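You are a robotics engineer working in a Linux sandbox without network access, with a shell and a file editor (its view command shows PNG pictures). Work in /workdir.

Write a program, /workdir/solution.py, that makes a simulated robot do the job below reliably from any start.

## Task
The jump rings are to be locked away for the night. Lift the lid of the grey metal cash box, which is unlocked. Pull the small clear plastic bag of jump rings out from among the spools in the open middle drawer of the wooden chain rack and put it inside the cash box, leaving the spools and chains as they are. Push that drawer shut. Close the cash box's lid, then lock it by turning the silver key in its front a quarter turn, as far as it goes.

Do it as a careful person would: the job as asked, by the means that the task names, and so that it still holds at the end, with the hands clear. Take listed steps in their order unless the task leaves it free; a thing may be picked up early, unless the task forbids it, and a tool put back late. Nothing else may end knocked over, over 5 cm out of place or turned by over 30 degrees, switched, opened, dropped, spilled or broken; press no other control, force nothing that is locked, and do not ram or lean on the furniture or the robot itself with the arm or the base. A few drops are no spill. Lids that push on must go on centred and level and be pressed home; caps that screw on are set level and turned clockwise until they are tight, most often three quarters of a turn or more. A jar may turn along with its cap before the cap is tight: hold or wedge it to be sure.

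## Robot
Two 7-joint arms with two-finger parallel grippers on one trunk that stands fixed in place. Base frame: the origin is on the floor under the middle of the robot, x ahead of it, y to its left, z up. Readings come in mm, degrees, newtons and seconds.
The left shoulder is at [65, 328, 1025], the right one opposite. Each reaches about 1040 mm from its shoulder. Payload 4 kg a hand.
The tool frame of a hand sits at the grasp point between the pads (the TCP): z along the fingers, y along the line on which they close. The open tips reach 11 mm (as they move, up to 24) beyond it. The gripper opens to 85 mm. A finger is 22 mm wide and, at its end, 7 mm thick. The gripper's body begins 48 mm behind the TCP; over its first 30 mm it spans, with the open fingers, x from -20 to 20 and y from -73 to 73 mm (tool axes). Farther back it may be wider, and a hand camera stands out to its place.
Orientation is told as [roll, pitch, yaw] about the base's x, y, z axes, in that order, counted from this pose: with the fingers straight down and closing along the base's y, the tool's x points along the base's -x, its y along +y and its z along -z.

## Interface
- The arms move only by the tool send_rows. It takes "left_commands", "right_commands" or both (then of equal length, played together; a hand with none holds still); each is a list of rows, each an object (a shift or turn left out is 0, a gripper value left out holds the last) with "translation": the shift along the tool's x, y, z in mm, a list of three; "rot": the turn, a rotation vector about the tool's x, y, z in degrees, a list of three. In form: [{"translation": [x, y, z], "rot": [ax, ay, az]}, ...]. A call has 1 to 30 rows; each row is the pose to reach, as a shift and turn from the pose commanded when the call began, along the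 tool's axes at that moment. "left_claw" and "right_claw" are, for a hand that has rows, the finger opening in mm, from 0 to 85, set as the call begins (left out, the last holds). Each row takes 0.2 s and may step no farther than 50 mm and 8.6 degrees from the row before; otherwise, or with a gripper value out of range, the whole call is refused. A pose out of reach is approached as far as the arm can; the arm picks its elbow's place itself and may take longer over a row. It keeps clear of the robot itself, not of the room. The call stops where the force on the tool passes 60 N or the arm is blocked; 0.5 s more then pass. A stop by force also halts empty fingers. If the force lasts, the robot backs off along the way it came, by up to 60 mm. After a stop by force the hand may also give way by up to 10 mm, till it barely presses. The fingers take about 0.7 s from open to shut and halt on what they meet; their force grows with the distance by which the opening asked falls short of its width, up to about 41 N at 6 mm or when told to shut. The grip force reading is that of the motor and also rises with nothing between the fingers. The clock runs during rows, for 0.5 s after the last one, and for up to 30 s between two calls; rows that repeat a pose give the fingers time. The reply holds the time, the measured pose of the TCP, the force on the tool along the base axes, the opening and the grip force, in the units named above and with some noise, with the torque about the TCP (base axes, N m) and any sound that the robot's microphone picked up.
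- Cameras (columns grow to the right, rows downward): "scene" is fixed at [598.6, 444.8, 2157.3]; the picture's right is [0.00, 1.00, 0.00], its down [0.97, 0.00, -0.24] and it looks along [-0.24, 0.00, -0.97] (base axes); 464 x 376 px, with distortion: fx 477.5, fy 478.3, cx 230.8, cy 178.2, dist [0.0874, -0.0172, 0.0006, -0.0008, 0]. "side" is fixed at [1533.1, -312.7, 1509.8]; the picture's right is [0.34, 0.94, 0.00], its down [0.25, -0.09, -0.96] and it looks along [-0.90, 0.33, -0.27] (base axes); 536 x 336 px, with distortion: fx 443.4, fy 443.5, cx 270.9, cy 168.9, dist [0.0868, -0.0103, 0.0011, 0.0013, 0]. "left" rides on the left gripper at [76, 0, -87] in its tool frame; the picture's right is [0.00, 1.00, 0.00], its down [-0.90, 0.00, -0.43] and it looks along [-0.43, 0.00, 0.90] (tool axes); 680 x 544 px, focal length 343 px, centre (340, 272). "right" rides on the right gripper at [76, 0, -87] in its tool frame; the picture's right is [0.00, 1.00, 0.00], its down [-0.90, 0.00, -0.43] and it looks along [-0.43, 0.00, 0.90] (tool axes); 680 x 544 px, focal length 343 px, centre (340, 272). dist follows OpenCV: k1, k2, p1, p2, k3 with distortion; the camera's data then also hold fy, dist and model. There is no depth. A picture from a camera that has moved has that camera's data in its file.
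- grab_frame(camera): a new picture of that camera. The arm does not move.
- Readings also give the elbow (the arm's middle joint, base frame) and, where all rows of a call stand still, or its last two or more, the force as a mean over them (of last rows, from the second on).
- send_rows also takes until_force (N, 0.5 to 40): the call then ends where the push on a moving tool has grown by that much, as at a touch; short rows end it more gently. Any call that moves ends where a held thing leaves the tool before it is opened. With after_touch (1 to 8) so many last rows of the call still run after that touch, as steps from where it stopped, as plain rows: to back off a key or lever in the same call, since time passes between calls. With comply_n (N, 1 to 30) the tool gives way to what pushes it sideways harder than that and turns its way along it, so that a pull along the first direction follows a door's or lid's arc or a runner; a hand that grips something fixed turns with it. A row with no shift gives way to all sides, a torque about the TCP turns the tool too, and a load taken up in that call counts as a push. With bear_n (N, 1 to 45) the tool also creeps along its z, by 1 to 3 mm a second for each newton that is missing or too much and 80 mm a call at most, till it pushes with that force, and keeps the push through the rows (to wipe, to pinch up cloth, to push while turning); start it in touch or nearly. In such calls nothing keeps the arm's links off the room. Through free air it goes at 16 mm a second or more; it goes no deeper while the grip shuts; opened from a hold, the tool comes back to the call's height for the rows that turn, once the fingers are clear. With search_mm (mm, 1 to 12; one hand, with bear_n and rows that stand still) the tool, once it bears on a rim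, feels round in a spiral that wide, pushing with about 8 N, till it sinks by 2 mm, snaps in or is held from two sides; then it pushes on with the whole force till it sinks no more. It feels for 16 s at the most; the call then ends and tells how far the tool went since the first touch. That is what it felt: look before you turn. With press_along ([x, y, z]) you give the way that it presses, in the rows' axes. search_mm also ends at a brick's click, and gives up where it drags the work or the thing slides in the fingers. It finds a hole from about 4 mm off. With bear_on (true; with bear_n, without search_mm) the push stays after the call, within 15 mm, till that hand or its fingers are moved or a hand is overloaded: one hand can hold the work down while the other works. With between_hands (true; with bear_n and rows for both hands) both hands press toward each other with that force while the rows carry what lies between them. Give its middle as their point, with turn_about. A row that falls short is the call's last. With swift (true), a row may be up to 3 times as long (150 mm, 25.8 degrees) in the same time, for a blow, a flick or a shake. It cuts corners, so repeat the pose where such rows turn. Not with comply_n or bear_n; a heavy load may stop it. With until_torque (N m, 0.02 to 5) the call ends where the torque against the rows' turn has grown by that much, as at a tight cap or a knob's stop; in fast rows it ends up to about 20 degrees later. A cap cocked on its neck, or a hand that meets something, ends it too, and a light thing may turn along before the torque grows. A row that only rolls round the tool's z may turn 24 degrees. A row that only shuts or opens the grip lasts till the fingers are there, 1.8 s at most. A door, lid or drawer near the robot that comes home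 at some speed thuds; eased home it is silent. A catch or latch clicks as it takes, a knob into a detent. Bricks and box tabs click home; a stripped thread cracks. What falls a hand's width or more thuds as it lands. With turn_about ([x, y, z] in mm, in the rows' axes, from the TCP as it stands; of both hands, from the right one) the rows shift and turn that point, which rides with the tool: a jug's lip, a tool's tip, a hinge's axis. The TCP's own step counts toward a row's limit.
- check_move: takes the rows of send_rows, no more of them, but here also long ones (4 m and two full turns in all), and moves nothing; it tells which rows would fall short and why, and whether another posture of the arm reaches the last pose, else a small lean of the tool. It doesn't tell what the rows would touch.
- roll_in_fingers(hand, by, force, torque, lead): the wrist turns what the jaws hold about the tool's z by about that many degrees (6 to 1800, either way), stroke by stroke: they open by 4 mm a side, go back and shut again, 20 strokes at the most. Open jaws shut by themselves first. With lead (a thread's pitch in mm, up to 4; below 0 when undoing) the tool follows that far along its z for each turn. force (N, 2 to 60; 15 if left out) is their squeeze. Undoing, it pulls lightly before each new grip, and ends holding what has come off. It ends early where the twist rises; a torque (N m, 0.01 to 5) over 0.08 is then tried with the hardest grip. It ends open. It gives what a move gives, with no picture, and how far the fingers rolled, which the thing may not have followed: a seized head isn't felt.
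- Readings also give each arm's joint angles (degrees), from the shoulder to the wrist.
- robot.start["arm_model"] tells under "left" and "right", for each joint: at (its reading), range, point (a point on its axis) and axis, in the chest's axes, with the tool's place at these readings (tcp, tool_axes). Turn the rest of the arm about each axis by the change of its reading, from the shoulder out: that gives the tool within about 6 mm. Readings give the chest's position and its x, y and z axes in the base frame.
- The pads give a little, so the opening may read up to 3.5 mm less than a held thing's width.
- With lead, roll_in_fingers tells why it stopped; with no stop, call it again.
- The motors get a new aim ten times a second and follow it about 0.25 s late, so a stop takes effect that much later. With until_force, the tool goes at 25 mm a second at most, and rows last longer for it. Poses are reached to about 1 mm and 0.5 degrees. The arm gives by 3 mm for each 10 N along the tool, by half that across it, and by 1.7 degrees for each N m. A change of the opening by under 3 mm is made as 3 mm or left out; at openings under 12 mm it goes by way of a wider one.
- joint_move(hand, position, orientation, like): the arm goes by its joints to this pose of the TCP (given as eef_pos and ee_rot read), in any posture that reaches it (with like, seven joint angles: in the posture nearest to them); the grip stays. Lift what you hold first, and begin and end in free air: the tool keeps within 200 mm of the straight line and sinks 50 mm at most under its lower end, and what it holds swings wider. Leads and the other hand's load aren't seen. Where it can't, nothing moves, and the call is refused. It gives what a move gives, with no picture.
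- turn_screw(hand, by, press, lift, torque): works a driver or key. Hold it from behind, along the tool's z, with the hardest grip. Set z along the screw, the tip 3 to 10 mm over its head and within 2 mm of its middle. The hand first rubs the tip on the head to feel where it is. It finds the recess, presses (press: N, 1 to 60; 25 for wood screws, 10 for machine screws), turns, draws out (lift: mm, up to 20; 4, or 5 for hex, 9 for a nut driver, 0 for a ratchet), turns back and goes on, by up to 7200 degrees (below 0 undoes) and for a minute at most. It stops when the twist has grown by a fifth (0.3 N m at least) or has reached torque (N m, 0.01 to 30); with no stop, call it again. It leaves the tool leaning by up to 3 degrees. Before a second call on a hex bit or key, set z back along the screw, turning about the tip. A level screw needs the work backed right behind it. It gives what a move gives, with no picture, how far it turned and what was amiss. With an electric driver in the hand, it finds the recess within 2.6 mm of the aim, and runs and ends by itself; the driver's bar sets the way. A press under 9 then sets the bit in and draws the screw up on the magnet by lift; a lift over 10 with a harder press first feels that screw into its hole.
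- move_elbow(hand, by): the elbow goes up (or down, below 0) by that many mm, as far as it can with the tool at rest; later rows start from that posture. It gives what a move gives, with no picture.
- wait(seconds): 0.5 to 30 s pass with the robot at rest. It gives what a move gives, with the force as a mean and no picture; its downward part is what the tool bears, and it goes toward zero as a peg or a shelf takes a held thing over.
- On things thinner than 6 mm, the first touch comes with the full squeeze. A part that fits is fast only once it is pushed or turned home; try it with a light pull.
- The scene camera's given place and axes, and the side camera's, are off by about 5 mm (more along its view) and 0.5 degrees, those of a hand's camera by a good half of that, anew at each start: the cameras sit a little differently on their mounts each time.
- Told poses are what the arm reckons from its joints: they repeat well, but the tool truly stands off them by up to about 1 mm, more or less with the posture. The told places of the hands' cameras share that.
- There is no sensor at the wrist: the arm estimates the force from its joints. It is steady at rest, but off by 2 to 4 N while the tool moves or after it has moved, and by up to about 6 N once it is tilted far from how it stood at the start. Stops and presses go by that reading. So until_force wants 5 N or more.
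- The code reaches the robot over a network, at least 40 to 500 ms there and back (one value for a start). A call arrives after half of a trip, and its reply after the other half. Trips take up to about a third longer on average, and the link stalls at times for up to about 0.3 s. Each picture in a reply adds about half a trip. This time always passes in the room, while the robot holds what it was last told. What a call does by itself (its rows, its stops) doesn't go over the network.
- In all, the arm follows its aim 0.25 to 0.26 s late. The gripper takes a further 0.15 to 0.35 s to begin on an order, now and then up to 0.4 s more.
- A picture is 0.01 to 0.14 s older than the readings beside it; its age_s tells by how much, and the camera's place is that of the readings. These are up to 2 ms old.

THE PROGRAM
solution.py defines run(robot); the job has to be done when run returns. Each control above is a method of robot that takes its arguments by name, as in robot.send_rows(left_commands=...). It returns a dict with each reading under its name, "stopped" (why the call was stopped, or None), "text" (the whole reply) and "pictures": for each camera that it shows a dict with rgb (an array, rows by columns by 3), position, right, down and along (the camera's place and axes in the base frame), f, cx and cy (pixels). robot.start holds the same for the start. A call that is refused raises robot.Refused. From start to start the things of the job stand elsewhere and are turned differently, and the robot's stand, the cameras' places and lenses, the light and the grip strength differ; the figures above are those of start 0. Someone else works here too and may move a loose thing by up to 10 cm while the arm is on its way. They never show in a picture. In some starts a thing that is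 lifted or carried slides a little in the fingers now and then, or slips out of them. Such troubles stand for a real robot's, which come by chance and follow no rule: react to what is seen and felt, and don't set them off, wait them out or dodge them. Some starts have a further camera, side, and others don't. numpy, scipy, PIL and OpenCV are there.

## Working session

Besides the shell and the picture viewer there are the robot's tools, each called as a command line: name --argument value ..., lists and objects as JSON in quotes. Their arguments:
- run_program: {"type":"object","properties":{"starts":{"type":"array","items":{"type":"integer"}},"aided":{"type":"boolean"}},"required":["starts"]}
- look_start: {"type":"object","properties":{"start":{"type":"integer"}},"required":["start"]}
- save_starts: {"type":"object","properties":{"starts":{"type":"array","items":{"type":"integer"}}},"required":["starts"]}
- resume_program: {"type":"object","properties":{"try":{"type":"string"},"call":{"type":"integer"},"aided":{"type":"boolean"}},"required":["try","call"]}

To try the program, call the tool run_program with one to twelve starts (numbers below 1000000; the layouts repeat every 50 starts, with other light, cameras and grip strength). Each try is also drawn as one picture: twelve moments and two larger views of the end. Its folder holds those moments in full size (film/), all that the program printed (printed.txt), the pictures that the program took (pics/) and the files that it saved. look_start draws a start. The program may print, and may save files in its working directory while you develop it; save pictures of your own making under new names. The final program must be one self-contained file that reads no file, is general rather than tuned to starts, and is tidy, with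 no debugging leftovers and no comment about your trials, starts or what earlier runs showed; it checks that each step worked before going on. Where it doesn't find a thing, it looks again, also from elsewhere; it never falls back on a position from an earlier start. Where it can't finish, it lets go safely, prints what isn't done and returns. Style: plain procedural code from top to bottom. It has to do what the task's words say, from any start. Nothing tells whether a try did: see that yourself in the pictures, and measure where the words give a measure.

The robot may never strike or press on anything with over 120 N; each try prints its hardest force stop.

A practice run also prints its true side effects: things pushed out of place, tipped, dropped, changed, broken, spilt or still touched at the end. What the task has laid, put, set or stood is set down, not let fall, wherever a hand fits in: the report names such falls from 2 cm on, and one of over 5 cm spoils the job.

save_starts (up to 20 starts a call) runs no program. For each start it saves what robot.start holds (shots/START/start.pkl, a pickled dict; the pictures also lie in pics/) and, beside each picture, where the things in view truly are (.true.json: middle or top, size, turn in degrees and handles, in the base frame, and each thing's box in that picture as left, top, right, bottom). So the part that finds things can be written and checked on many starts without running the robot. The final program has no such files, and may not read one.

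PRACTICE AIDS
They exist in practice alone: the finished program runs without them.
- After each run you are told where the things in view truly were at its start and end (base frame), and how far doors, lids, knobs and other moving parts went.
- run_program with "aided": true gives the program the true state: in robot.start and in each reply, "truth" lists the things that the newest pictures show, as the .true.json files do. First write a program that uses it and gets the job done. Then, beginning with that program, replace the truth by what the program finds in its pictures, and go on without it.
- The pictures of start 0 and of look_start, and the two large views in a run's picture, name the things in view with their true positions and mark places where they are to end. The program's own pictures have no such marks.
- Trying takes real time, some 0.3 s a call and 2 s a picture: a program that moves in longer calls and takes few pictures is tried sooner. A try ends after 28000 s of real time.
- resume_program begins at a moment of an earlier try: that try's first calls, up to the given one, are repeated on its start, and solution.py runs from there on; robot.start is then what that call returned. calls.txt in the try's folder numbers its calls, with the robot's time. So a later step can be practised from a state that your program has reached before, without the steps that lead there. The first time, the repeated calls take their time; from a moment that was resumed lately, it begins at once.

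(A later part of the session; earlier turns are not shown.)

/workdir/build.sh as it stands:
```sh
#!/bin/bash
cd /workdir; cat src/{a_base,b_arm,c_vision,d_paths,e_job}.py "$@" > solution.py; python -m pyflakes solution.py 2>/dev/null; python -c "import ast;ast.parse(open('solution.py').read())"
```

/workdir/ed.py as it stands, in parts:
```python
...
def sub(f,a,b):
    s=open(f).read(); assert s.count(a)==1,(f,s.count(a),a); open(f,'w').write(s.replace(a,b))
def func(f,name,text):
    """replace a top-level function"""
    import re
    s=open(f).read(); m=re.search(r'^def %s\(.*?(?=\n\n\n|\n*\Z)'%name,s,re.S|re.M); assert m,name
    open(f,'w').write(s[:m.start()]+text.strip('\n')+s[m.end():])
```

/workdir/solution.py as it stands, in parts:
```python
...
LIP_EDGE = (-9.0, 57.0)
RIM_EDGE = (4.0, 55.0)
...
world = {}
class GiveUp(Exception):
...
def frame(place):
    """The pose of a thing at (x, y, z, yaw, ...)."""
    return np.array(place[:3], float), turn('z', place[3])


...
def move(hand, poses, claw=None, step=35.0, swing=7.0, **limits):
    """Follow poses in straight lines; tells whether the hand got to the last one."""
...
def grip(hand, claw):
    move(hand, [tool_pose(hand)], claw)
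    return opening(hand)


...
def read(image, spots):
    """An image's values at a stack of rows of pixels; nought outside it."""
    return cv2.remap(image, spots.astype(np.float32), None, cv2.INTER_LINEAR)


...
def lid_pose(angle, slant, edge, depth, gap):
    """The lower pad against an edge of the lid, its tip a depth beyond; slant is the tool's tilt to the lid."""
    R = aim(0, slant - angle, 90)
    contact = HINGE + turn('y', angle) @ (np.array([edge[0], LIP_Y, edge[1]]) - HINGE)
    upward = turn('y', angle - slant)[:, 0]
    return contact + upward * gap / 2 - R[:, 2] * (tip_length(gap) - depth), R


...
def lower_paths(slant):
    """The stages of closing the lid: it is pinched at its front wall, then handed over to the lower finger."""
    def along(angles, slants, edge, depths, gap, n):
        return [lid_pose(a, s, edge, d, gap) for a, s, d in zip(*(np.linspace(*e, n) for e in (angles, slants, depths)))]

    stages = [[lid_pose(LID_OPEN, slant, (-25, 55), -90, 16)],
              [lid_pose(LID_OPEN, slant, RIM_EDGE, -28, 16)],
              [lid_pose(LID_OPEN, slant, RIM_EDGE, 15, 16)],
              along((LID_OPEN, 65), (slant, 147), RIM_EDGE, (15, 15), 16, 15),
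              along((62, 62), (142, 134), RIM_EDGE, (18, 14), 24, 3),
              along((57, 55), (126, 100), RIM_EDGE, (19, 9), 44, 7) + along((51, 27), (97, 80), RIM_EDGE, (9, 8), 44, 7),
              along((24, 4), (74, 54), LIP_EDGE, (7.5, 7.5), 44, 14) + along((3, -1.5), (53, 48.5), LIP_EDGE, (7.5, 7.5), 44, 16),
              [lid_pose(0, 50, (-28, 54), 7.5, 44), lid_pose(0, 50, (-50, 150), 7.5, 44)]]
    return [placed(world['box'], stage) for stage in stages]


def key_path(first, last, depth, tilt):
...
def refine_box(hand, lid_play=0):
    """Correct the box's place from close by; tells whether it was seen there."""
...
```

```bash
cd /workdir && cat src/e_job.py; cat src/x_log.py; cat ed.py
```

```text
# ---------------------------------------------------------------- finding things

def look(hand):
    return as_view(grab(hand), hand)


def unfold():
    """Draw both hands back from the bench, fold the arms with the cameras on top, and calibrate those."""
    start = world['robot'].start
    for hand in HANDS:
        p, R = tool_pose(hand)
        if not (move(hand, [(p + (-80, 0, 80), R)]) and joint_leg(hand, joints(hand), PARK, 3)):
            raise GiveUp('an arm was stopped on its way')
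    world['mount'] = {hand: calibrate(hand, [start, grab(hand)]) for hand in HANDS}


def survey():
    """Find the box and the rack from afar, with the hands' cameras panned if need be, and then from close by."""
    start = world['robot'].start
    views = [as_view(start, camera) for camera in start['pictures']]
    views += [as_view(grab(camera), camera) for camera in start['pictures'] if camera not in HANDS]
    for pan in (0, 30, -30):
        for hand in HANDS:
            travel(hand, PARK + (0, 0, 0, 0, pan, 0, 0))
            views.append(look(hand))
            travel(hand, PARK)
        rack, sure = fit(views, rack_parts, (550, 100, TABLE, 0, DRAWER_TRAVEL), (500, 800, 0, 85, 0), 16, 100000)
        box, surer = fit(views, box_parts, (550, 100, TABLE, 0, 0, 90), (500, 800, 0, 85, 0, 0), 16, 100000, grey_lid)
        if min(sure, surer) > 0.17:
            world.update(rack=rack, box=box)
            try:
                inspect_rack()
                inspect_box()
                return
            except GiveUp:
                travel(world.pop('busy', 'left'), PARK)
                del world['rack'], world['box']
    raise GiveUp('the cash box or the rack is not to be found')


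def overviews(name, target, distance, hands):
    """Views of a thing, each from somewhere else, for as long as the caller asks for more."""
    options = list(VIEWS)
    for _ in range(3):
        hand, option = stand_by(lambda *o: view_path(world[name], target, distance, *o), options, hands)
        options = [o for o in options if o[1][0] != option[0]]
        yield look(hand)
    raise GiveUp('the %s is not to be seen' % name)


def inspect_rack():
    for view in overviews('rack', (30, 0, 200), 310, HANDS):
        place, quality = fit([view], rack_parts, world['rack'], (60, 60, 2, 10, 5), 7, 10000)
        if quality > 0.3:
            world['rack'] = place
            return


def inspect_drawer():
    """Measure how far the drawer is out."""
    for view in overviews('rack', (70, 0, 200), 330, HANDS):
        place, quality = fit([view], rack_parts, np.r_[world['rack'][:4], 60], (0, 0, 0, 0, 70), 2, 200)
        if quality > 0.2:
            world['rack'] = place
            return


def inspect_box(hands=HANDS):
    """Find the box again, open or shut, even if it has been moved; gives the view of it."""
    x, y, _, yaw = world['box'][:4]
    for view in overviews('box', (85, 0, 60), 360, hands):
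        fits = [fit([view], box_parts, (x, y, TABLE, yaw, lid, 45), (130, 130, 3, 30, 2, 50), 10, 25000)
                for lid in (0, LID_OPEN)]
        place, quality = max(fits, key=lambda f: f[1])
        if quality > 0.42:
            world['box'] = place
            return view


def refine_box(hand, lid_play=0):
    """Correct the box's place from close by; tells whether it was seen there."""
    x, y, _, yaw, lid, _ = world['box']
    place, quality = fit([look(hand)], box_parts, (x, y, TABLE, yaw, lid, 45), (11, 11, 3, 3, lid_play, 50), 2, 6000)
    seen = quality > 0.4 and np.abs(place[:2] - (x, y)).max() < 10
    if seen:
        world['box'] = place
    return seen


def approach_box(path_of, options, claw, hands=HANDS, moving=None):
    """Bring a hand to the first pose of a path, and do so anew if it doesn't see the box where it stood."""
    for again in (False, True):
        hand, option = stand_by(path_of, options, hands, moving)
        grip(hand, claw)
        if refine_box(hand) or again:
            return hand, option
        inspect_box(hands)


def refine_bag(hand):
    """Correct the bag's place from over it; tells whether it was seen there."""
    place, quality = fit_bag([look(hand)], world['bag'], (18, 10, 0, 12), 3000)
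    if quality > 0.6:
        world['bag'] = place
    return quality > 0.6


def approach_bag():
    """Search the drawer, stretch by stretch, till an open hand hovers over the bag and sees it edge on."""
    origin, axes = frame(world['rack'])
    among = np.r_[origin + axes @ (40, 0, DRAWER_FLOOR + BAG_HEIGHT), world['rack'][3]]
    for middle in (0, 90, -90):
        hand, option = stand_by(lambda *o: scan_path(middle, *o), SCANS)
        views = [look(hand) for pose in scan_path(middle, *option) if move(hand, [pose], 85)]
        world['bag'], quality = fit_bag(views, among, (40, 165, 0, 90), 60000)
        if quality > 0.4:
            hand, option = stand_by(pinch_path, PINCHES)
            grip(hand, 22)
            if refine_bag(hand):
                return hand, option
    raise GiveUp('the bag is not to be seen in the drawer')


def holding(hand):
    return opening(hand) > 0.25


# ---------------------------------------------------------------- the steps

def raise_lid(hand, option):
    """Slip a finger under the lid's lip and raise the lid past its balance; tells whether all of that went through."""
    if not (move(hand, lift_path(*option)[1:2], until_force=10) and refine_box(hand)):
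        return False
    path = lift_path(*option)
    return move(hand, path[1:4], step=10) and move(hand, path[4:], step=25)


def open_lid():
    for _ in range(4):
        hand, option = approach_box(lift_path, LIFTS, 50, moving='lid')
        if not raise_lid(hand, option):
            withdraw(hand)
        inspect_box()
        if world['box'][4] > 90:
            return
    raise GiveUp('the lid stays down')


def take_bag():
    """Pinch the bag's top edge and draw it up out of its gap; gives the hand that has it."""
    for _ in range(4):
        hand, option = approach_bag()
        if move(hand, pinch_path(*option)[1:2], until_force=10) and refine_bag(hand):
            path = pinch_path(*option)
            move(hand, path[1:3], step=5, until_force=12)
            if 0.25 < grip(hand, 0) < 5:
                p, R = tool_pose(hand)
                corners = [(x * BAG_WIDTH / 2, 0, -z * BAG_HEIGHT) for x in (-1, 1) for z in (0, 1)]
                world['held'] = (world['bag'][:3] + corners @ turn('z', world['bag'][3]).T - p) @ R
                if move(hand, path[3:4], step=6) and move(hand, path[4:], step=20) and holding(hand):
                    return hand
                del world['held']
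            grip(hand, 22)
        move(hand, pinch_path(*option)[:1])
    raise GiveUp('the bag does not stay in the fingers')


def lay_bag(hand):
    """Carry the bag to the box, low over drawer and table, and lay it on the box's floor."""
    _, (back, *option), _ = plan(lambda *o: carry_path(hand, *o), CARRIES, (hand,), onward=True)
    move(hand, carry_path(hand, back, *option)[1:3], step=25, swing=5)
    if holding(hand) and not refine_box(hand):
        inspect_box((hand,))
        _, option = stand_by(lay_path, LAYS, (hand,))
    path = lay_path(*option)
    if holding(hand) and move(hand, path[1:2], step=20):
        move(hand, path[2:3], step=1.5, until_force=6)
        del world['held']
        for claw in (12, 26):
            grip(hand, claw)
        move(hand, path[3:], step=20)
    world.pop('held', None)


def stow_bag():
    for _ in range(3):
        lay_bag(take_bag())
        if pale_area(inspect_box()) > 400:
            return
    raise GiveUp('the bag is not in the box')


def shut_drawer():
    """Push a cheek of the drawer with shut fingers till the drawer is home."""
    for _ in range(3):
        hand, option = stand_by(push_path, PUSHES, moving='drawer')
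        path = push_path(*option)
        if move(hand, path[1:2], claw=0) and move(hand, path[2:3], step=10, until_force=30):
            move(hand, path[3:4], step=4, until_force=15)
        move(hand, path[4:])
        world['rack'][4] = 0
        inspect_drawer()
        if world['rack'][4] < 7:
            return
    raise GiveUp('the drawer stays out')


def lower_lid(hand, option):
    """Pinch the lid's front wall, tip the lid on to the lower finger and ease it down; tells whether that went through."""
    stages = lower_paths(*option)
    if not (move(hand, stages[1] + stages[2], step=10) and grip(hand, 12) > 13 and move(hand, stages[3])):
        return False
    grip(hand, 24)
    if not move(hand, stages[4], step=10):
        return False
    grip(hand, 44)
    world['box'][4] = 58
    refine_box(hand, 8)
    stages = lower_paths(*option)
    return move(hand, stages[5] + stages[6], step=10) and move(hand, stages[7], step=20)


def close_lid():
    inspect_box()
    for _ in range(3):
        hand, option = approach_box(lambda slant: sum(lower_paths(slant), []), LOWERS, 34, moving='lid')
        if lower_lid(hand, option):
            world['box'][4] = 0
        else:
            withdraw(hand)
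            world['box'][4] = LID_OPEN
        inspect_box()
        if world['box'][4] < 1.5:
            return
    raise GiveUp('the lid stays up')


def swing_key(first, last, depth, claw, least):
    """Grip the key's head and, if it is that wide, swing it round its axis; gives the width held at the end."""
    hand, option = approach_box(lambda tilt: key_path(first, last, depth, tilt), TURNS, claw)
    path, width = key_path(first, last, depth, *option), 0
    if move(hand, path[1:2]) and move(hand, path[2:3], step=10, until_force=10):
        if grip(hand, 0) > least and move(hand, path[3:-2]):
            width = opening(hand)
        grip(hand, opening(hand) + 14)
    p, R = tool_pose(hand)
    move(hand, [(p - 30 * R[:, 2], R), path[-1]])
    refine_box(hand)
    return width


def lock_box():
    """Turn the level key half way by its edges, then by its faces till it stands upright at its stop."""
    for _ in range(3):
        swing_key(0, 42, 6, 34, 18)
        if 1.5 < swing_key(-22, 3, 10, 30, 1.5) < 5 and world['box'][5] < 25:
            return
    raise GiveUp('the key does not turn')


def withdraw(hand):
    """Open the fingers a little, and draw the hand back along them and up."""
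    grip(hand, min(85, opening(hand) + 20))
    p, R = tool_pose(hand)
    move(hand, [(p - 35 * R[:, 2], R), (p - 60 * R[:, 2] + (0, 0, 70), R)], step=20)


def let_go():
    """Lower what the busy hand still holds till it touches, and take the hand away."""
    hand = world.get('busy', 'left')
    p, R = tool_pose(hand)
    if world.pop('held', None) is not None and holding(hand):
        move(hand, [(np.r_[p[:2], TABLE + 40], R)], step=10, until_force=7)
    withdraw(hand)


def run(robot):
    world.clear()
    world.update(robot=robot, reading=robot.start, model=robot.start['arm_model'])
    steps = [('open the cash box', open_lid), ('put the bag in it', stow_bag), ('shut the drawer', shut_drawer),
             ('close the lid', close_lid), ('lock the box', lock_box)]
    try:
        unfold()
        survey()
        while steps:
            steps[0][1]()
            del steps[0]
    except (GiveUp, robot.Refused) as reason:
        print('Not done: %s (%s).' % (', '.join(name for name, _ in steps), reason))
    try:
        if steps:
            let_go()
        travel(world.get('busy', 'left'), PARK)
    except (GiveUp, robot.Refused) as reason:
        print('The arm is not folded away (%s).' % reason)


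# ---- development overlay: logging
import pickle, time, sys, traceback
np.set_printoptions(precision=1, suppress=True, linewidth=220)
_print = print
def note(*a):
    with open('log.txt', 'a') as f: _print(*a, file=f)
TRUE = {}
def true_places(r):
    if 'truth' not in r: return
    T = {t['name']: t for t in r['truth']}
    if 'cash box lid' in T:
        l = T['cash box lid']; yaw = np.degrees(np.arctan2(-l['axis'][0], l['axis'][1]))
        box = np.array([*(np.array(l['pivot']) - turn('z', yaw) @ HINGE)[:2], TABLE, yaw, l['now'], TRUE.get('box', [90] * 6)[5]])
        if 'cash box key' in T:
            k = np.array(T['cash box key']['pivot']); d = l['pivot'] - k; box[3] = (yaw + np.degrees(np.arctan2(d[1], d[0]))) / 2; box[:2] = k[:2]; box[5] = T['cash box key']['now']
        TRUE['box'] = box
    if 'middle chain drawer' in T:
        dr = T['middle chain drawer']; a = np.degrees(np.arctan2(-dr['axis'][1], -dr['axis'][0]))
        TRUE['rack'] = np.array([*(dr['centre'] + np.array(dr['axis']) * (125 - dr['now']))[:2], TABLE, a, dr['now']])
    if 'small bag of jump rings' in T:
        g = T['small bag of jump rings']; TRUE['bag'] = np.array([*g['centre'][:2], g['foot_top_z'][1], g.get('yaw', 0)]); TRUE['g'] = (g['centre'], g.get('yaw'), g.get('tilt'), g.get('foot_top_z'))
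def versus(name, place):
    if name not in TRUE: return ''
    e = place - TRUE[name]; e[:3] = e[:3] @ turn('z', TRUE[name][3]); return 'err %s' % e
class Logged:
    def __init__(s, robot): s.r = robot; s.start = robot.start; s.Refused = robot.Refused; s.n = 0; true_places(robot.start)
    def __getattr__(s, name):
        def call(**kw):
            h = kw.get('hand') or ('left' if 'left_commands' in kw else 'right')
            try: r = getattr(s.r, name)(**kw)
            except s.Refused as e:
                note('REFUSED', name, e); raise
            s.n += 1; true_places(r)
            if name in ('send_rows', 'joint_move'):
                ex = [l[:200] for l in r['text'].split('\n') if not l.startswith(('left_', 'right_', 'clock', 'chest')) and 'joints allow' not in l]
                note('%3d %s %s t%.0f' % (s.n, name[0], h[0], r['clock']), np.array(r[h + '_eef_pos']), 'F', np.array(r[h + '_contact_force']), 'w', r[h + '_width'], 'q', np.round(r[h + '_joint angles']).astype(int), ex or '')
            return r
        return call
def caller():
    return '/'.join(f.name for f in traceback.extract_stack()[:-2] if f.name in globals() and f.name not in ('run', 'look', 'overviews', 'grab'))
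_run, _plan, _grab, _fit, _fit_bag, _pale_area = run, plan, grab, fit, fit_bag, pale_area
def run(robot): _run(Logged(robot)); note('END cpu %.0f' % time.process_time(), TRUE)
def plan(path_of, options, hands=HANDS, moving=None, onward=False):
    out = _plan(path_of, options, hands, moving, onward); note('PLAN', caller(), out[0], out[1], out[2].round()); return out
COUNT = [0]
def grab(cam):
    reply = _grab(cam); COUNT[0] += 1; name = '%02d_%s_%s' % (COUNT[0], cam, caller().replace('_', '').replace('/', '-')); p = dict(reply['pictures'][cam])
    cv2.imwrite(name + '.png', p.pop('rgb')[:, :, ::-1])
    pickle.dump((p, {k: v for k, v in reply.items() if k != 'pictures'}, {'true': TRUE, **{k: v for k, v in world.items() if k in ('box', 'rack', 'bag', 'held', 'mount')}}), open(name + '.pkl', 'wb'))
    note('   LOOK', name, TRUE.get('g', ''))
    return reply
def fit(views, parts_of, *a):
    place, q = _fit(views, parts_of, *a); name = parts_of.__name__[:-6]; note('   FIT', caller(), name, place, 'q %.2f' % q, versus(name, place)); return place, q
def fit_bag(*a):
    place, q = _fit_bag(*a); note('   FIT', caller(), 'bag', place, 'q %.2f' % q, versus('bag', place)); return place, q
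def pale_area(view):
    a = _pale_area(view); note('   FIT pale', a); return a
A,B,C,D,E,X=('/workdir/src/'+f for f in ('a_base.py','b_arm.py','c_vision.py','d_paths.py','e_job.py','x_log.py'))
def sub(f,a,b):
    s=open(f).read(); assert s.count(a)==1,(f,s.count(a),a); open(f,'w').write(s.replace(a,b))
def func(f,name,text):
    """replace a top-level function"""
    import re
    s=open(f).read(); m=re.search(r'^def %s\(.*?(?=\n\n\n|\n*\Z)'%name,s,re.S|re.M); assert m,name
    open(f,'w').write(s[:m.start()]+text.strip('\n')+s[m.end():])
```

run_program --starts '[200,201,202,203,205,206]'

```text
start 200: the program ran to its end; ended at 306 s after 119 calls; force stops 0; side effects: none; picture: runs/014_start200/film.png
truly, at the start (base frame, mm): cash box lid middle [494.0, 413.0, 1016.0], turned to -0.0 degrees (shut 0.0, open 105.0); small bag of jump rings middle [149.0, 714.0, 1111.0], turned 76.0 degrees; middle chain drawer middle [150.0, 658.0, 1106.0], slid to 125.0 (shut 0.0, open 125.0); cash box key middle [438.0, 342.0, 969.0], turned to 90.0 degrees (shut 0.0, open 90.0); cash box middle [494.0, 414.0, 966.0], turned -35.0 degrees; garnet bead chain spool middle [259.0, 583.0, 1102.0], turned -45.0 degrees; pink bead chain spool middle [271.0, 620.0, 1102.0], turned -45.0 degrees; rose gold heart chain middle [334.0, 643.0, 1251.0]; tagged empty spool middle [245.0, 643.0, 1102.0], turned -45.0 degrees; red enamel chain spool middle [208.0, 635.0, 1109.0], turned -45.0 degrees; empty spool middle [220.0, 668.0, 1102.0], turned -45.0 degrees; rose gold heart chain spool middle [371.0, 695.0, 1226.0], turned -45.0 degrees; chunky paperclip chain middle [278.0, 698.0, 1248.0]; silver disc chain spool middle [256.0, 687.0, 976.0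], turned -45.0 degrees; gold paperclip chain spool middle [194.0, 695.0, 1102.0], turned -45.0 degrees; green enamel chain spool middle [159.0, 683.0, 1102.0], turned -45.0 degrees
truly, at the end (base frame, mm): cash box lid middle [492.0, 408.0, 1016.0], turned to -0.0 degrees (shut 0.0, open 105.0); small bag of jump rings middle [538.0, 406.0, 943.0], turned 55.0 degrees; middle chain drawer middle [238.0, 746.0, 1106.0], slid to 0.0 (shut 0.0, open 125.0); cash box key middle [437.0, 337.0, 974.0], turned to -0.0 degrees (shut 0.0, open 90.0); rose gold heart chain middle [334.0, 643.0, 1251.0]; chunky paperclip chain middle [278.0, 698.0, 1248.0]; long oval chain middle [262.0, 713.0, 1245.0]
truly, parts that move: cash box lid turns from 0 (shut) to 105 (open) degrees: -0 at the start, -0 to 105 on the way, -0 at the end; middle chain drawer slides from 0 (shut) to 125 (open) mm: 125 at the start, -0 to 125 on the way, 0 at the end; cash box key turns from 0 (shut) to 90 (open) degrees: 90 at the start, -0 to 90 on the way, -0 at the end; top chain drawer slides from 0 (shut) to 125 (open) mm: 0 at the start, 0 to 0 on the way, 0 at the end

start 201: the program ran to its end; ended at 250 s after 98 calls; force stops 0; side effects: none; picture: runs/014_start201/film.png
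truly, at the start (base frame, mm): cash box lid middle [590.0, -75.0, 1016.0], turned to -0.0 degrees (shut 0.0, open 105.0); small bag of jump rings middle [560.0, 400.0, 1111.0], turned 31.0 degrees; middle chain drawer middle [521.0, 359.0, 1106.0], slid to 125.0 (shut 0.0, open 125.0); cash box key middle [501.0, -81.0, 969.0], turned to 90.0 degrees (shut 0.0, open 90.0); gold paperclip chain middle [480.0, 335.0, 1127.0]; green enamel chain middle [480.0, 354.0, 1126.0]; rainbow enamel chain middle [480.0, 315.0, 1127.0]; gold figaro chain middle [480.0, 373.0, 1125.0]; red enamel chain middle [480.0, 295.0, 1125.0]; gold rolo chain middle [479.0, 393.0, 1124.0]; blue enamel chain middle [479.0, 275.0, 1124.0]; green bead chain middle [479.0, 255.0, 1123.0]; gold wheat chain middle [480.0, 415.0, 1127.0]; right looped gold chain middle [482.0, 294.0, 1064.0]; left looped gold chain middle [482.0, 418.0, 1062.0]; gold ring chain middle [480.0, 454.0, 1125.0]
truly, at the end (base frame, mm): cash box lid middle [587.0, -80.0, 1016.0], turned to -0.0 degrees (shut 0.0, open 105.0); small bag of jump rings middle [616.0, -109.0, 943.0], turned 9.0 degrees; middle chain drawer middle [646.0, 359.0, 1106.0], slid to -0.0 (shut 0.0, open 125.0); cash box key middle [497.0, -89.0, 974.0], turned to -0.0 degrees (shut 0.0, open 90.0)
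truly, parts that move: cash box lid turns from 0 (shut) to 105 (open) degrees: -0 at the start, -0 to 105 on the way, -0 at the end; middle chain drawer slides from 0 (shut) to 125 (open) mm: 125 at the start, -0 to 125 on the way, -0 at the end; cash box key turns from 0 (shut) to 90 (open) degrees: 90 at the start, -0 to 90 on the way, -0 at the end; top chain drawer slides from 0 (shut) to 125 (open) mm: 0 at the start, 0 to 0 on the way, 0 at the end

start 202: the program ran to its end; ended at 254 s after 98 calls; force stops 0; side effects: none; picture: runs/014_start202/film.png
truly, at the start (base frame, mm): cash box lid middle [593.0, -98.0, 1016.0], turned to -0.0 degrees (shut 0.0, open 105.0); small bag of jump rings middle [560.0, 400.0, 1111.0], turned 31.0 degrees; middle chain drawer middle [521.0, 359.0, 1106.0], slid to 125.0 (shut 0.0, open 125.0); cash box key middle [503.0, -102.0, 969.0], turned to 90.0 degrees (shut 0.0, open 90.0); gold paperclip chain middle [480.0, 335.0, 1127.0]; green enamel chain middle [480.0, 354.0, 1126.0]; rainbow enamel chain middle [480.0, 315.0, 1127.0]; gold figaro chain middle [480.0, 373.0, 1125.0]; red enamel chain middle [480.0, 295.0, 1125.0]; gold rolo chain middle [479.0, 393.0, 1124.0]; blue enamel chain middle [479.0, 275.0, 1124.0]; green bead chain middle [479.0, 255.0, 1123.0]; gold wheat chain middle [480.0, 415.0, 1127.0]; right looped gold chain middle [482.0, 294.0, 1064.0]; left looped gold chain middle [482.0, 418.0, 1062.0]; green enamel chain spool middle [546.0, 371.0, 1102.0], turned -90.0 degrees
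truly, at the end (base frame, mm): cash box lid middle [590.0, -95.0, 1016.0], turned to -0.0 degrees (shut 0.0, open 105.0); small bag of jump rings middle [620.0, -132.0, 943.0], turned 6.0 degrees; middle chain drawer middle [646.0, 359.0, 1106.0], slid to 0.0 (shut 0.0, open 125.0); cash box key middle [500.0, -99.0, 974.0], turned to -0.0 degrees (shut 0.0, open 90.0)
truly, parts that move: cash box lid turns from 0 (shut) to 105 (open) degrees: -0 at the start, -0 to 105 on the way, -0 at the end; middle chain drawer slides from 0 (shut) to 125 (open) mm: 125 at the start, -0 to 125 on the way, 0 at the end; cash box key turns from 0 (shut) to 90 (open) degrees: 90 at the start, -0 to 90 on the way, -0 at the end; top chain drawer slides from 0 (shut) to 125 (open) mm: 0 at the start, 0 to 0 on the way, 0 at the end

start 203: the program ran to its end; ended at 252 s after 99 calls; force stops 0; side effects: none; picture: runs/014_start203/film.png
truly, at the start (base frame, mm): cash box lid middle [637.0, -191.0, 1016.0], turned to -0.0 degrees (shut 0.0, open 105.0); small bag of jump rings middle [560.0, 350.0, 1111.0], turned 31.0 degrees; middle chain drawer middle [521.0, 309.0, 1106.0], slid to 125.0 (shut 0.0, open 125.0); cash box key middle [548.0, -207.0, 969.0], turned to 90.0 degrees (shut 0.0, open 90.0); gold rolo chain middle [479.0, 343.0, 1124.0]; gold figaro chain middle [480.0, 323.0, 1125.0]; gold wheat chain middle [480.0, 365.0, 1127.0]; green enamel chain middle [480.0, 304.0, 1126.0]; gold cable chain middle [480.0, 383.0, 1126.0]; gold paperclip chain middle [480.0, 285.0, 1127.0]; gold ring chain middle [480.0, 404.0, 1125.0]; rainbow enamel chain middle [480.0, 265.0, 1127.0]; left looped gold chain middle [482.0, 368.0,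 1062.0]; gold bar chain middle [479.0, 423.0, 1124.0]; fine gold chain middle [479.0, 444.0, 1124.0]; blue enamel chain middle [479.0, 225.0, 1124.0]
truly, at the end (base frame, mm): cash box lid middle [633.0, -191.0, 1016.0], turned to -0.0 degrees (shut 0.0, open 105.0); small bag of jump rings middle [676.0, -256.0, 943.0], turned 16.0 degrees; cash box top [640.0, -188.0, 943.0], turned -77.0 degrees; middle chain drawer middle [646.0, 309.0, 1106.0], slid to -0.0 (shut 0.0, open 125.0); cash box key middle [544.0, -209.0, 974.0], turned to -0.0 degrees (shut 0.0, open 90.0)
truly, parts that move: cash box lid turns from 0 (shut) to 105 (open) degrees: -0 at the start, -0 to 105 on the way, -0 at the end; middle chain drawer slides from 0 (shut) to 125 (open) mm: 125 at the start, -0 to 125 on the way, -0 at the end; cash box key turns from 0 (shut) to 90 (open) degrees: 90 at the start, -0 to 90 on the way, -0 at the end; welder power key slides from 0 (shut) to 2 (open) mm: -0 at the start, -0 to -0 on the way, -0 at the end; top chain drawer slides from 0 (shut) to 125 (open) mm: 0 at the start, 0 to 0 on the way, 0 at the end

start 205: the program ran to its end; ended at 260 s after 97 calls; force stops 0; side effects: none; picture: runs/014_start205/film.png
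truly, at the start (base frame, mm): cash box lid middle [717.0, -237.0, 1016.0], turned to -0.0 degrees (shut 0.0, open 105.0); small bag of jump rings middle [660.0, 300.0, 1111.0], turned 31.0 degrees; middle chain drawer middle [621.0, 259.0, 1106.0], slid to 125.0 (shut 0.0, open 125.0); cash box key middle [627.0, -246.0, 969.0], turned to 90.0 degrees (shut 0.0, open 90.0); left looped gold chain middle [582.0, 318.0, 1062.0]; gold cable chain spool middle [646.0, 341.0, 1102.0], turned -90.0 degrees; gold rolo chain spool middle [645.0, 307.0, 1102.0], turned -90.0 degrees; gold ring chain spool middle [650.0, 373.0, 1102.0], turned -90.0 degrees; green enamel chain spool middle [646.0, 271.0, 1102.0], turned -90.0 degrees; gold bar chain spool middle [644.0, 410.0, 1102.0], turned -90.0 degrees; red enamel chain spool middle [646.0, 202.0, 1109.0], turned -90.0 degrees; gold wheat chain spool middle [678.0, 325.0, 1102.0], turned -90.0 degrees; short empty spool middle [677.0, 357.0, 1093.0], turned -90.0 degrees; fine gold chain spool middle [675.0, 391.0, 1104.0], turned -90.0 degrees; gold figaro chain spool middle [676.0, 290.0, 1102.0], turned -90.0 degrees; gold curb chain spool middle [674.0, 421.0, 1104.0], turned -90.0 degrees
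truly, at the end (base frame, mm): cash box lid middle [714.0, -239.0, 1016.0], turned to -0.0 degrees (shut 0.0, open 105.0); small bag of jump rings middle [742.0, -263.0, 943.0], turned 12.0 degrees; cash box top [722.0, -237.0, 943.0], turned -81.0 degrees; middle chain drawer middle [746.0, 259.0, 1106.0], slid to 0.0 (shut 0.0, open 125.0); cash box key middle [625.0, -250.0, 974.0], turned to -0.0 degrees (shut 0.0, open 90.0)
truly, parts that move: cash box lid turns from 0 (shut) to 105 (open) degrees: -0 at the start, -0 to 105 on the way, -0 at the end; middle chain drawer slides from 0 (shut) to 125 (open) mm: 125 at the start, -0 to 125 on the way, 0 at the end; cash box key turns from 0 (shut) to 90 (open) degrees: 90 at the start, -0 to 90 on the way, -0 at the end; top chain drawer slides from 0 (shut) to 125 (open) mm: 0 at the start, 0 to 0 on the way, 0 at the end

start 206: the program ran to its end; ended at 294 s after 98 calls; force stops 0; side effects: none; picture: runs/014_start206/film.png
truly, at the start (base frame, mm): cash box lid middle [652.0, -254.0, 1016.0], turned to -0.0 degrees (shut 0.0, open 105.0); small bag of jump rings middle [610.0, 350.0, 1111.0], turned 31.0 degrees; middle chain drawer middle [571.0, 309.0, 1106.0], slid to 125.0 (shut 0.0, open 125.0); cash box key middle [564.0, -236.0, 969.0], turned to 90.0 degrees (shut 0.0, open 90.0); gold ring chain middle [530.0, 404.0, 1125.0]; rainbow enamel chain middle [530.0, 265.0, 1127.0]; left looped gold chain middle [532.0, 368.0, 1062.0]; right looped gold chain middle [532.0, 244.0, 1064.0]; green bead chain middle [529.0, 205.0, 1123.0]; double gold curb chain middle [530.0, 464.0, 1128.0]; pink bead chain middle [529.0, 186.0, 1124.0]; gold rolo chain spool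 middle [595.0, 357.0, 1102.0], turned -90.0 degrees; green enamel chain spool middle [596.0, 321.0, 1102.0], turned -90.0 degrees; gold cable chain spool middle [596.0, 391.0, 1102.0], turned -90.0 degrees; red enamel chain spool middle [596.0, 252.0, 1109.0], turned -90.0 degrees; gold ring chain spool middle [600.0, 423.0, 1102.0], turned -90.0 degrees
truly, at the end (base frame, mm): cash box lid middle [651.0, -256.0, 1016.0], turned to -0.0 degrees (shut 0.0, open 105.0); small bag of jump rings middle [669.0, -333.0, 943.0], turned -4.0 degrees; cash box top [659.0, -256.0, 943.0], turned -98.0 degrees; middle chain drawer middle [696.0, 309.0, 1106.0], slid to 0.0 (shut 0.0, open 125.0); cash box key middle [563.0, -242.0, 974.0], turned to 0.0 degrees (shut 0.0, open 90.0)
truly, parts that move: cash box lid turns from 0 (shut) to 105 (open) degrees: -0 at the start, -0 to 105 on the way, -0 at the end; middle chain drawer slides from 0 (shut) to 125 (open) mm: 125 at the start, -0 to 125 on the way, 0 at the end; cash box key turns from 0 (shut) to 90 (open) degrees: 90 at the start, -0 to 90 on the way, 0 at the end; weld energy dial turns from 0 (shut) to 90 (open) degrees: 0 at the start, 0 to 0 on the way, 0 at the end; top chain drawer slides from 0 (shut) to 125 (open) mm: 0 at the start, 0 to 0 on the way, 0 at the end; welder power key slides from 0 (shut) to 2 (open) mm: -0 at the start, -0 to -0 on the way, -0 at the end
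```

View /workdir/runs/014_start201/film.png

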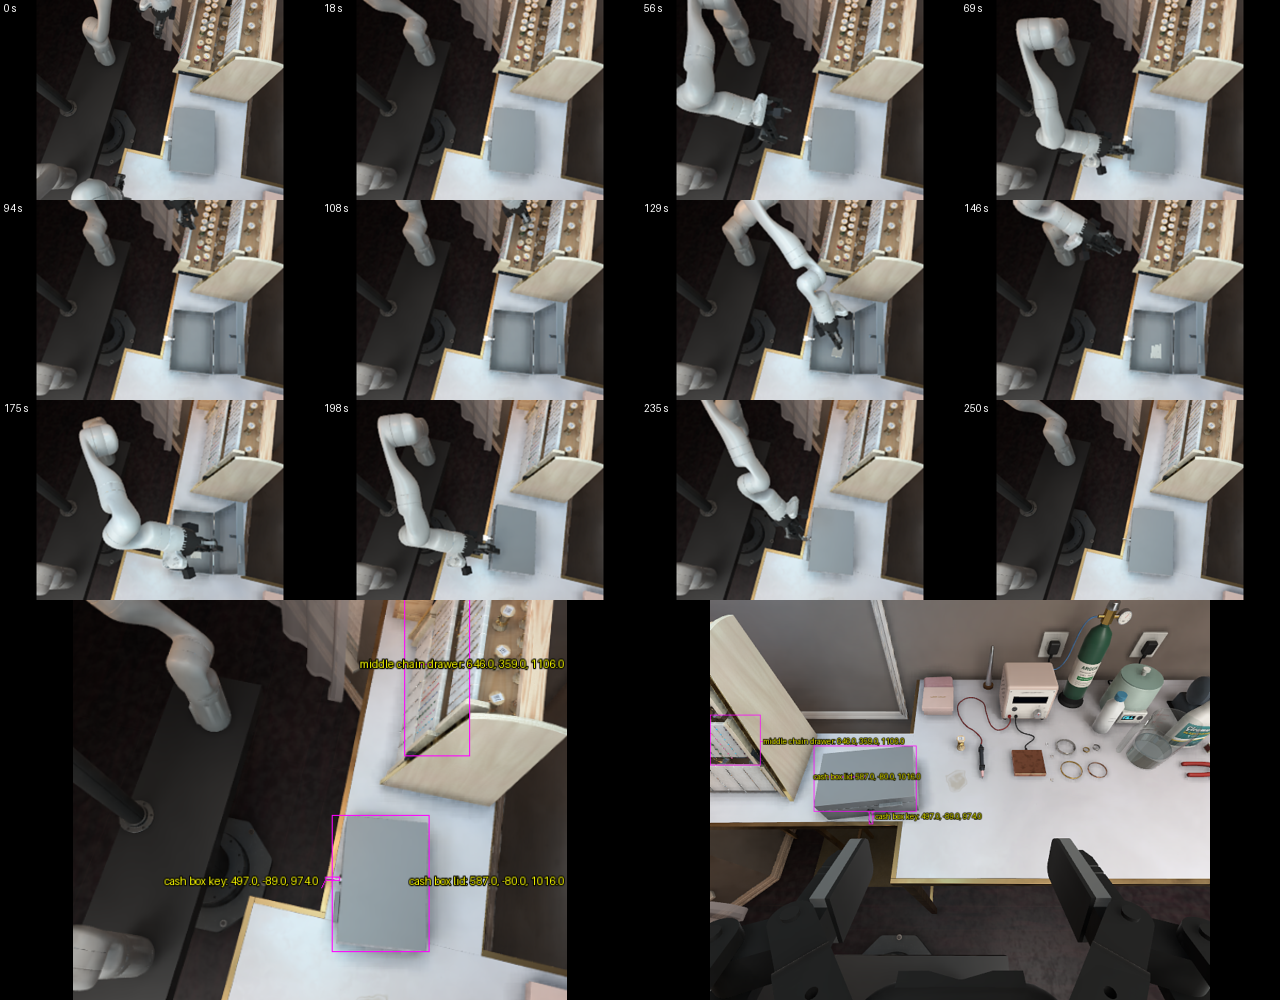

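```bash
cd /workdir && ls runs/014_start201 runs/014_start201/pics | head -40; head -c 2500 runs/014_start201/calls.txt; echo; grep -il thud runs/014_*/calls.txt; cat stats.py; cat src/z_test.py; cat dev2.py
```

```text
runs/014_start201:
calls.txt
film
film.png
pics
printed.txt
solution.py

runs/014_start201/pics:
000_left.json
000_left.png
000_right.json
000_right.png
000_scene.json
000_scene.png
000_side.json
000_side.png
007_left.json
007_left.png
008_right.json
008_right.png
009_scene.json
009_scene.png
010_side.json
010_side.png
011_left.json
011_left.png
012_right.json
012_right.png
015_left.json
015_left.png
018_left.json
018_left.png
022_left.json
022_left.png
025_left.json
025_left.png
032_left.json
032_left.png
037_left.json
1 1.4 s send_rows
2 9.0 s joint_move
3 10.4 s send_rows
4 18.3 s joint_move
5 18.4 s grab_frame
6 19.1 s grab_frame
7 20.0 s grab_frame
8 20.2 s grab_frame
9 20.5 s grab_frame
10 20.8 s grab_frame
11 49.8 s joint_move
12 49.9 s grab_frame
13 55.7 s joint_move
14 55.8 s grab_frame
15 63.1 s joint_move
16 64.5 s send_rows
17 64.6 s grab_frame
18 69.5 s send_rows
19 69.5 s grab_frame
20 71.9 s send_rows
21 78.7 s send_rows
22 80.6 s send_rows
23 86.2 s joint_move
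24 86.2 s grab_frame
25 91.1 s joint_move
26 93.9 s joint_move
27 95.2 s send_rows
28 95.4 s grab_frame
29 96.5 s send_rows
30 96.6 s grab_frame
31 97.8 s send_rows
32 97.8 s grab_frame
33 100.7 s joint_move
34 102.8 s joint_move
35 104.5 s send_rows
36 104.6 s grab_frame
37 108.0 s send_rows
38 108.1 s grab_frame
39 110.3 s send_rows
40 111.7 s send_rows
41 114.3 s send_rows
42 115.7 s send_rows
43 122.4 s send_rows
44 122.5 s grab_frame
45 125.4 s send_rows
46 128.2 s send_rows
47 129.4 s send_rows
48 130.6 s send_rows
49 133.0 s send_rows
50 136.4 s joint_move
51 136.5 s grab_frame
52 142.2 s joint_move
53 145.8 s joint_move
54 147.1 s send_rows
55 152.6 s send_rows
56 155.2 s send_rows
57 156.8 s send_rows
58 159.9 s joint_move
59 160.0 s grab_frame
60 165.9 s joint_move
61 166.0 s grab_frame
62 175.4 s joint_move
63 176.8 s send_rows
64 176.9 s grab_frame
65 181.0 s send_rows
66 182.8 s send_rows
67 186.4 s send_rows
68 188.0 s send_rows
69 189.1 s send_rows
70 190.3 s send_rows
71 190.4 s grab_frame
72 198.0 s send_rows
73 203.0 s send_rows
74 204.8 s send_rows
75 209.8 s joint_move
76 210.0 s grab_frame
77 213.8 s joint_move
78 215.2 s joint_move
79 216.3 s send_rows
80 216.4 s grab_frame
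81 218.3 s send_rows
82 220.4 s send_rows
83 221.8 s send_rows
84 225.2 s send_rows
85 226.4 s send_rows
86 228.0 s send_rows
87 228.1 s grab_frame
88 231.8 s joint_move
89 233.0 s send_rows
90 233.1 s grab_frame
91 235.2 s send_rows
92 237.4 s send_rows
93 238.8 s send_rows
94 242.2 s send_rows
95 243.4 s send_rows
96 244.8 s send_rows
97 244.9 s grab_frame
98 250.4 s joint_move

import sys,glob,re,collections,numpy as np
np.set_printoptions(precision=2,suppress=True,linewidth=220)
S=collections.defaultdict(list)
for f in sorted(sum([glob.glob('runs/%s_*/log.txt'%r) for r in sys.argv[1:]],[])):
    L=open(f).read().split('\n'); prev=None; ev=[]; last=''
    for i,l in enumerate(L):
        m=re.match(r'   FIT (\S+) (\w+) \[(.*?)\] q (\S+)(?: err \[(.*)\])?',l)
        if l.startswith('PLAN'): last=l.split()[1].split('/')[0]
        if m:
            row=[float(m[4])]+([float(x) for x in m[5].split()][:5] if m[5] else [])
            if m[1].endswith('inspect_box'):
                if prev is None: prev=row; continue
                lo=min(prev[0],row[0]); row=max(prev,row); prev=None; S[m[1]+' margin'].append(([row[0]-lo],f))
            S[m[1]+' '+m[2]].append((row,f))
        elif l.startswith('   FIT pale'): S['pale'].append(([float(l.split()[-1])],f))
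        elif l.startswith('REFUSED'): ev.append(last+':'+l[:60])
        elif "['" in l or '["' in l:
            t=l[l.index("['") if "['" in l else l.index('["'):]
            if not ('click' in t and last=='shut_drawer'): ev.append('%s@%s:%s'%(last,l.split()[0],re.sub(r'stopped in row|the force on the tool|the commanded pose.*|hand|as much as was asked','',t)[:80]))
    print(f[5:-8],ev)
for k,v in S.items():
    n=min(len(r) for r,_ in v); a=np.array([r[:n] for r,_ in v])
    print('%-58s n%3d q %.2f..%.2f (%s)'%(k,len(a),a[:,0].min(),a[:,0].max(),v[a[:,0].argmin()][1][5:-8]),*(('mean',a[:,1:].mean(0).round(1),'max',np.abs(a[:,1:]).max(0)) if n>1 else ()))

def run(robot):
    robot = Logged(robot)
    world.update(robot=robot, reading=robot.start, model=MODEL, busy='left')
    hand = 'left'
    def tr(tag):
        r = robot.grab_frame(camera='left'); note('   TRUE', tag, TRUE['box'])
        return r
    tr('start'); world['box'] = TRUE['box'].copy()
    st = lower_paths(163)
    for i, pose in enumerate(st[5] + st[6][:14:2]):
        move(hand, [pose], step=10); r = tr(i)
        if i % 3 == 0: cv2.imwrite('s%02d.png' % i, r['pictures']['left']['rgb'][:, :, ::-1])
from dev import *
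def load2(f):
    c,r,w=pickle.load(open(f[:-4]+'.pkl','rb')); cam=os.path.basename(f).split('_')[1]
    r=dict(r,pictures={cam:dict(c,rgb=cv2.imread(f)[:,:,::-1])}); return r,cam,w
def view2(f):
    r,cam,w=load2(f); world['mount']=w['mount']; return as_view(r,cam),r,w
```

```bash
cd /workdir && cp solution.py fallback_014.py && python - <<'E'
from ed import *
sub(D,"""              along((57, 55), (126, 100), RIM_EDGE, (19, 9), 44, 7) + along((51, 27), (97, 80), RIM_EDGE, (9, 8), 44, 7),
              along((24, 4), (74, 54), LIP_EDGE, (7.5, 7.5), 44, 14) + along((3, -1.5), (53, 48.5), LIP_EDGE, (7.5, 7.5), 44, 16),
""","""              along((57, 55), (126, 100), RIM_EDGE, (19, 9), 44, 7)
              + along((51, 27), (97, 80), RIM_EDGE, (9, 8), 44, 7)
              + along((24, 14), (74, 64), LIP_EDGE, (7.5, 7.5), 44, 7),
              along((12, 4), (62, 54), LIP_EDGE, (7, 7), 44, 6)
              + along((3, -1.5), (53, 48.5), LIP_EDGE, (7, 7), 44, 16),
""")
sub(D,"[lid_pose(0, 50, (-28, 54), 7.5, 44), lid_pose(0, 50, (-50, 150), 7.5, 44)]]","[lid_pose(0, 50, (-28, 54), 7, 44), lid_pose(0, 50, (-50, 150), 7, 44)]]")
func(E,'lower_lid','''
def lower_lid(hand, option):
    """Pinch the lid's front wall, tip it on to the lower finger and ease it down; tells whether that went through."""
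    stages = lower_paths(*option)
    if not (move(hand, stages[1] + stages[2], step=10) and grip(hand, 12) > 13 and move(hand, stages[3])):
        return False
    grip(hand, 24)
    if not move(hand, stages[4], step=10):
        return False
    grip(hand, 44)
    world['box'][4] = 58
    refine_box(hand, 8)
    if not move(hand, lower_paths(*option)[5], step=10):
        return False
    world['box'][4] = 14
    refine_box(hand, 4)
    for _ in range(3):
        stages = lower_paths(*option)
        if move(hand, stages[6], step=10, until_force=7):
            return move(hand, stages[7], step=20)
        world['box'][:3] -= 3 * frame(world['box'])[1][:, 0]
    return False
''')
E
python - <<'E'
import re
s=open('/workdir/stats.py').read()
s=s.replace("S[m[1]+' '+m[2]].append((row,f))","S[m[1]+' '+m[2]+(' low' if m[1].endswith('lower_lid/refine_box') and float(m[3].split()[4])<30 else '')].append((row,f))")
open('/workdir/stats.py','w').write(s)
E
./build.sh src/x_log.py
```

```text
(no output)
```

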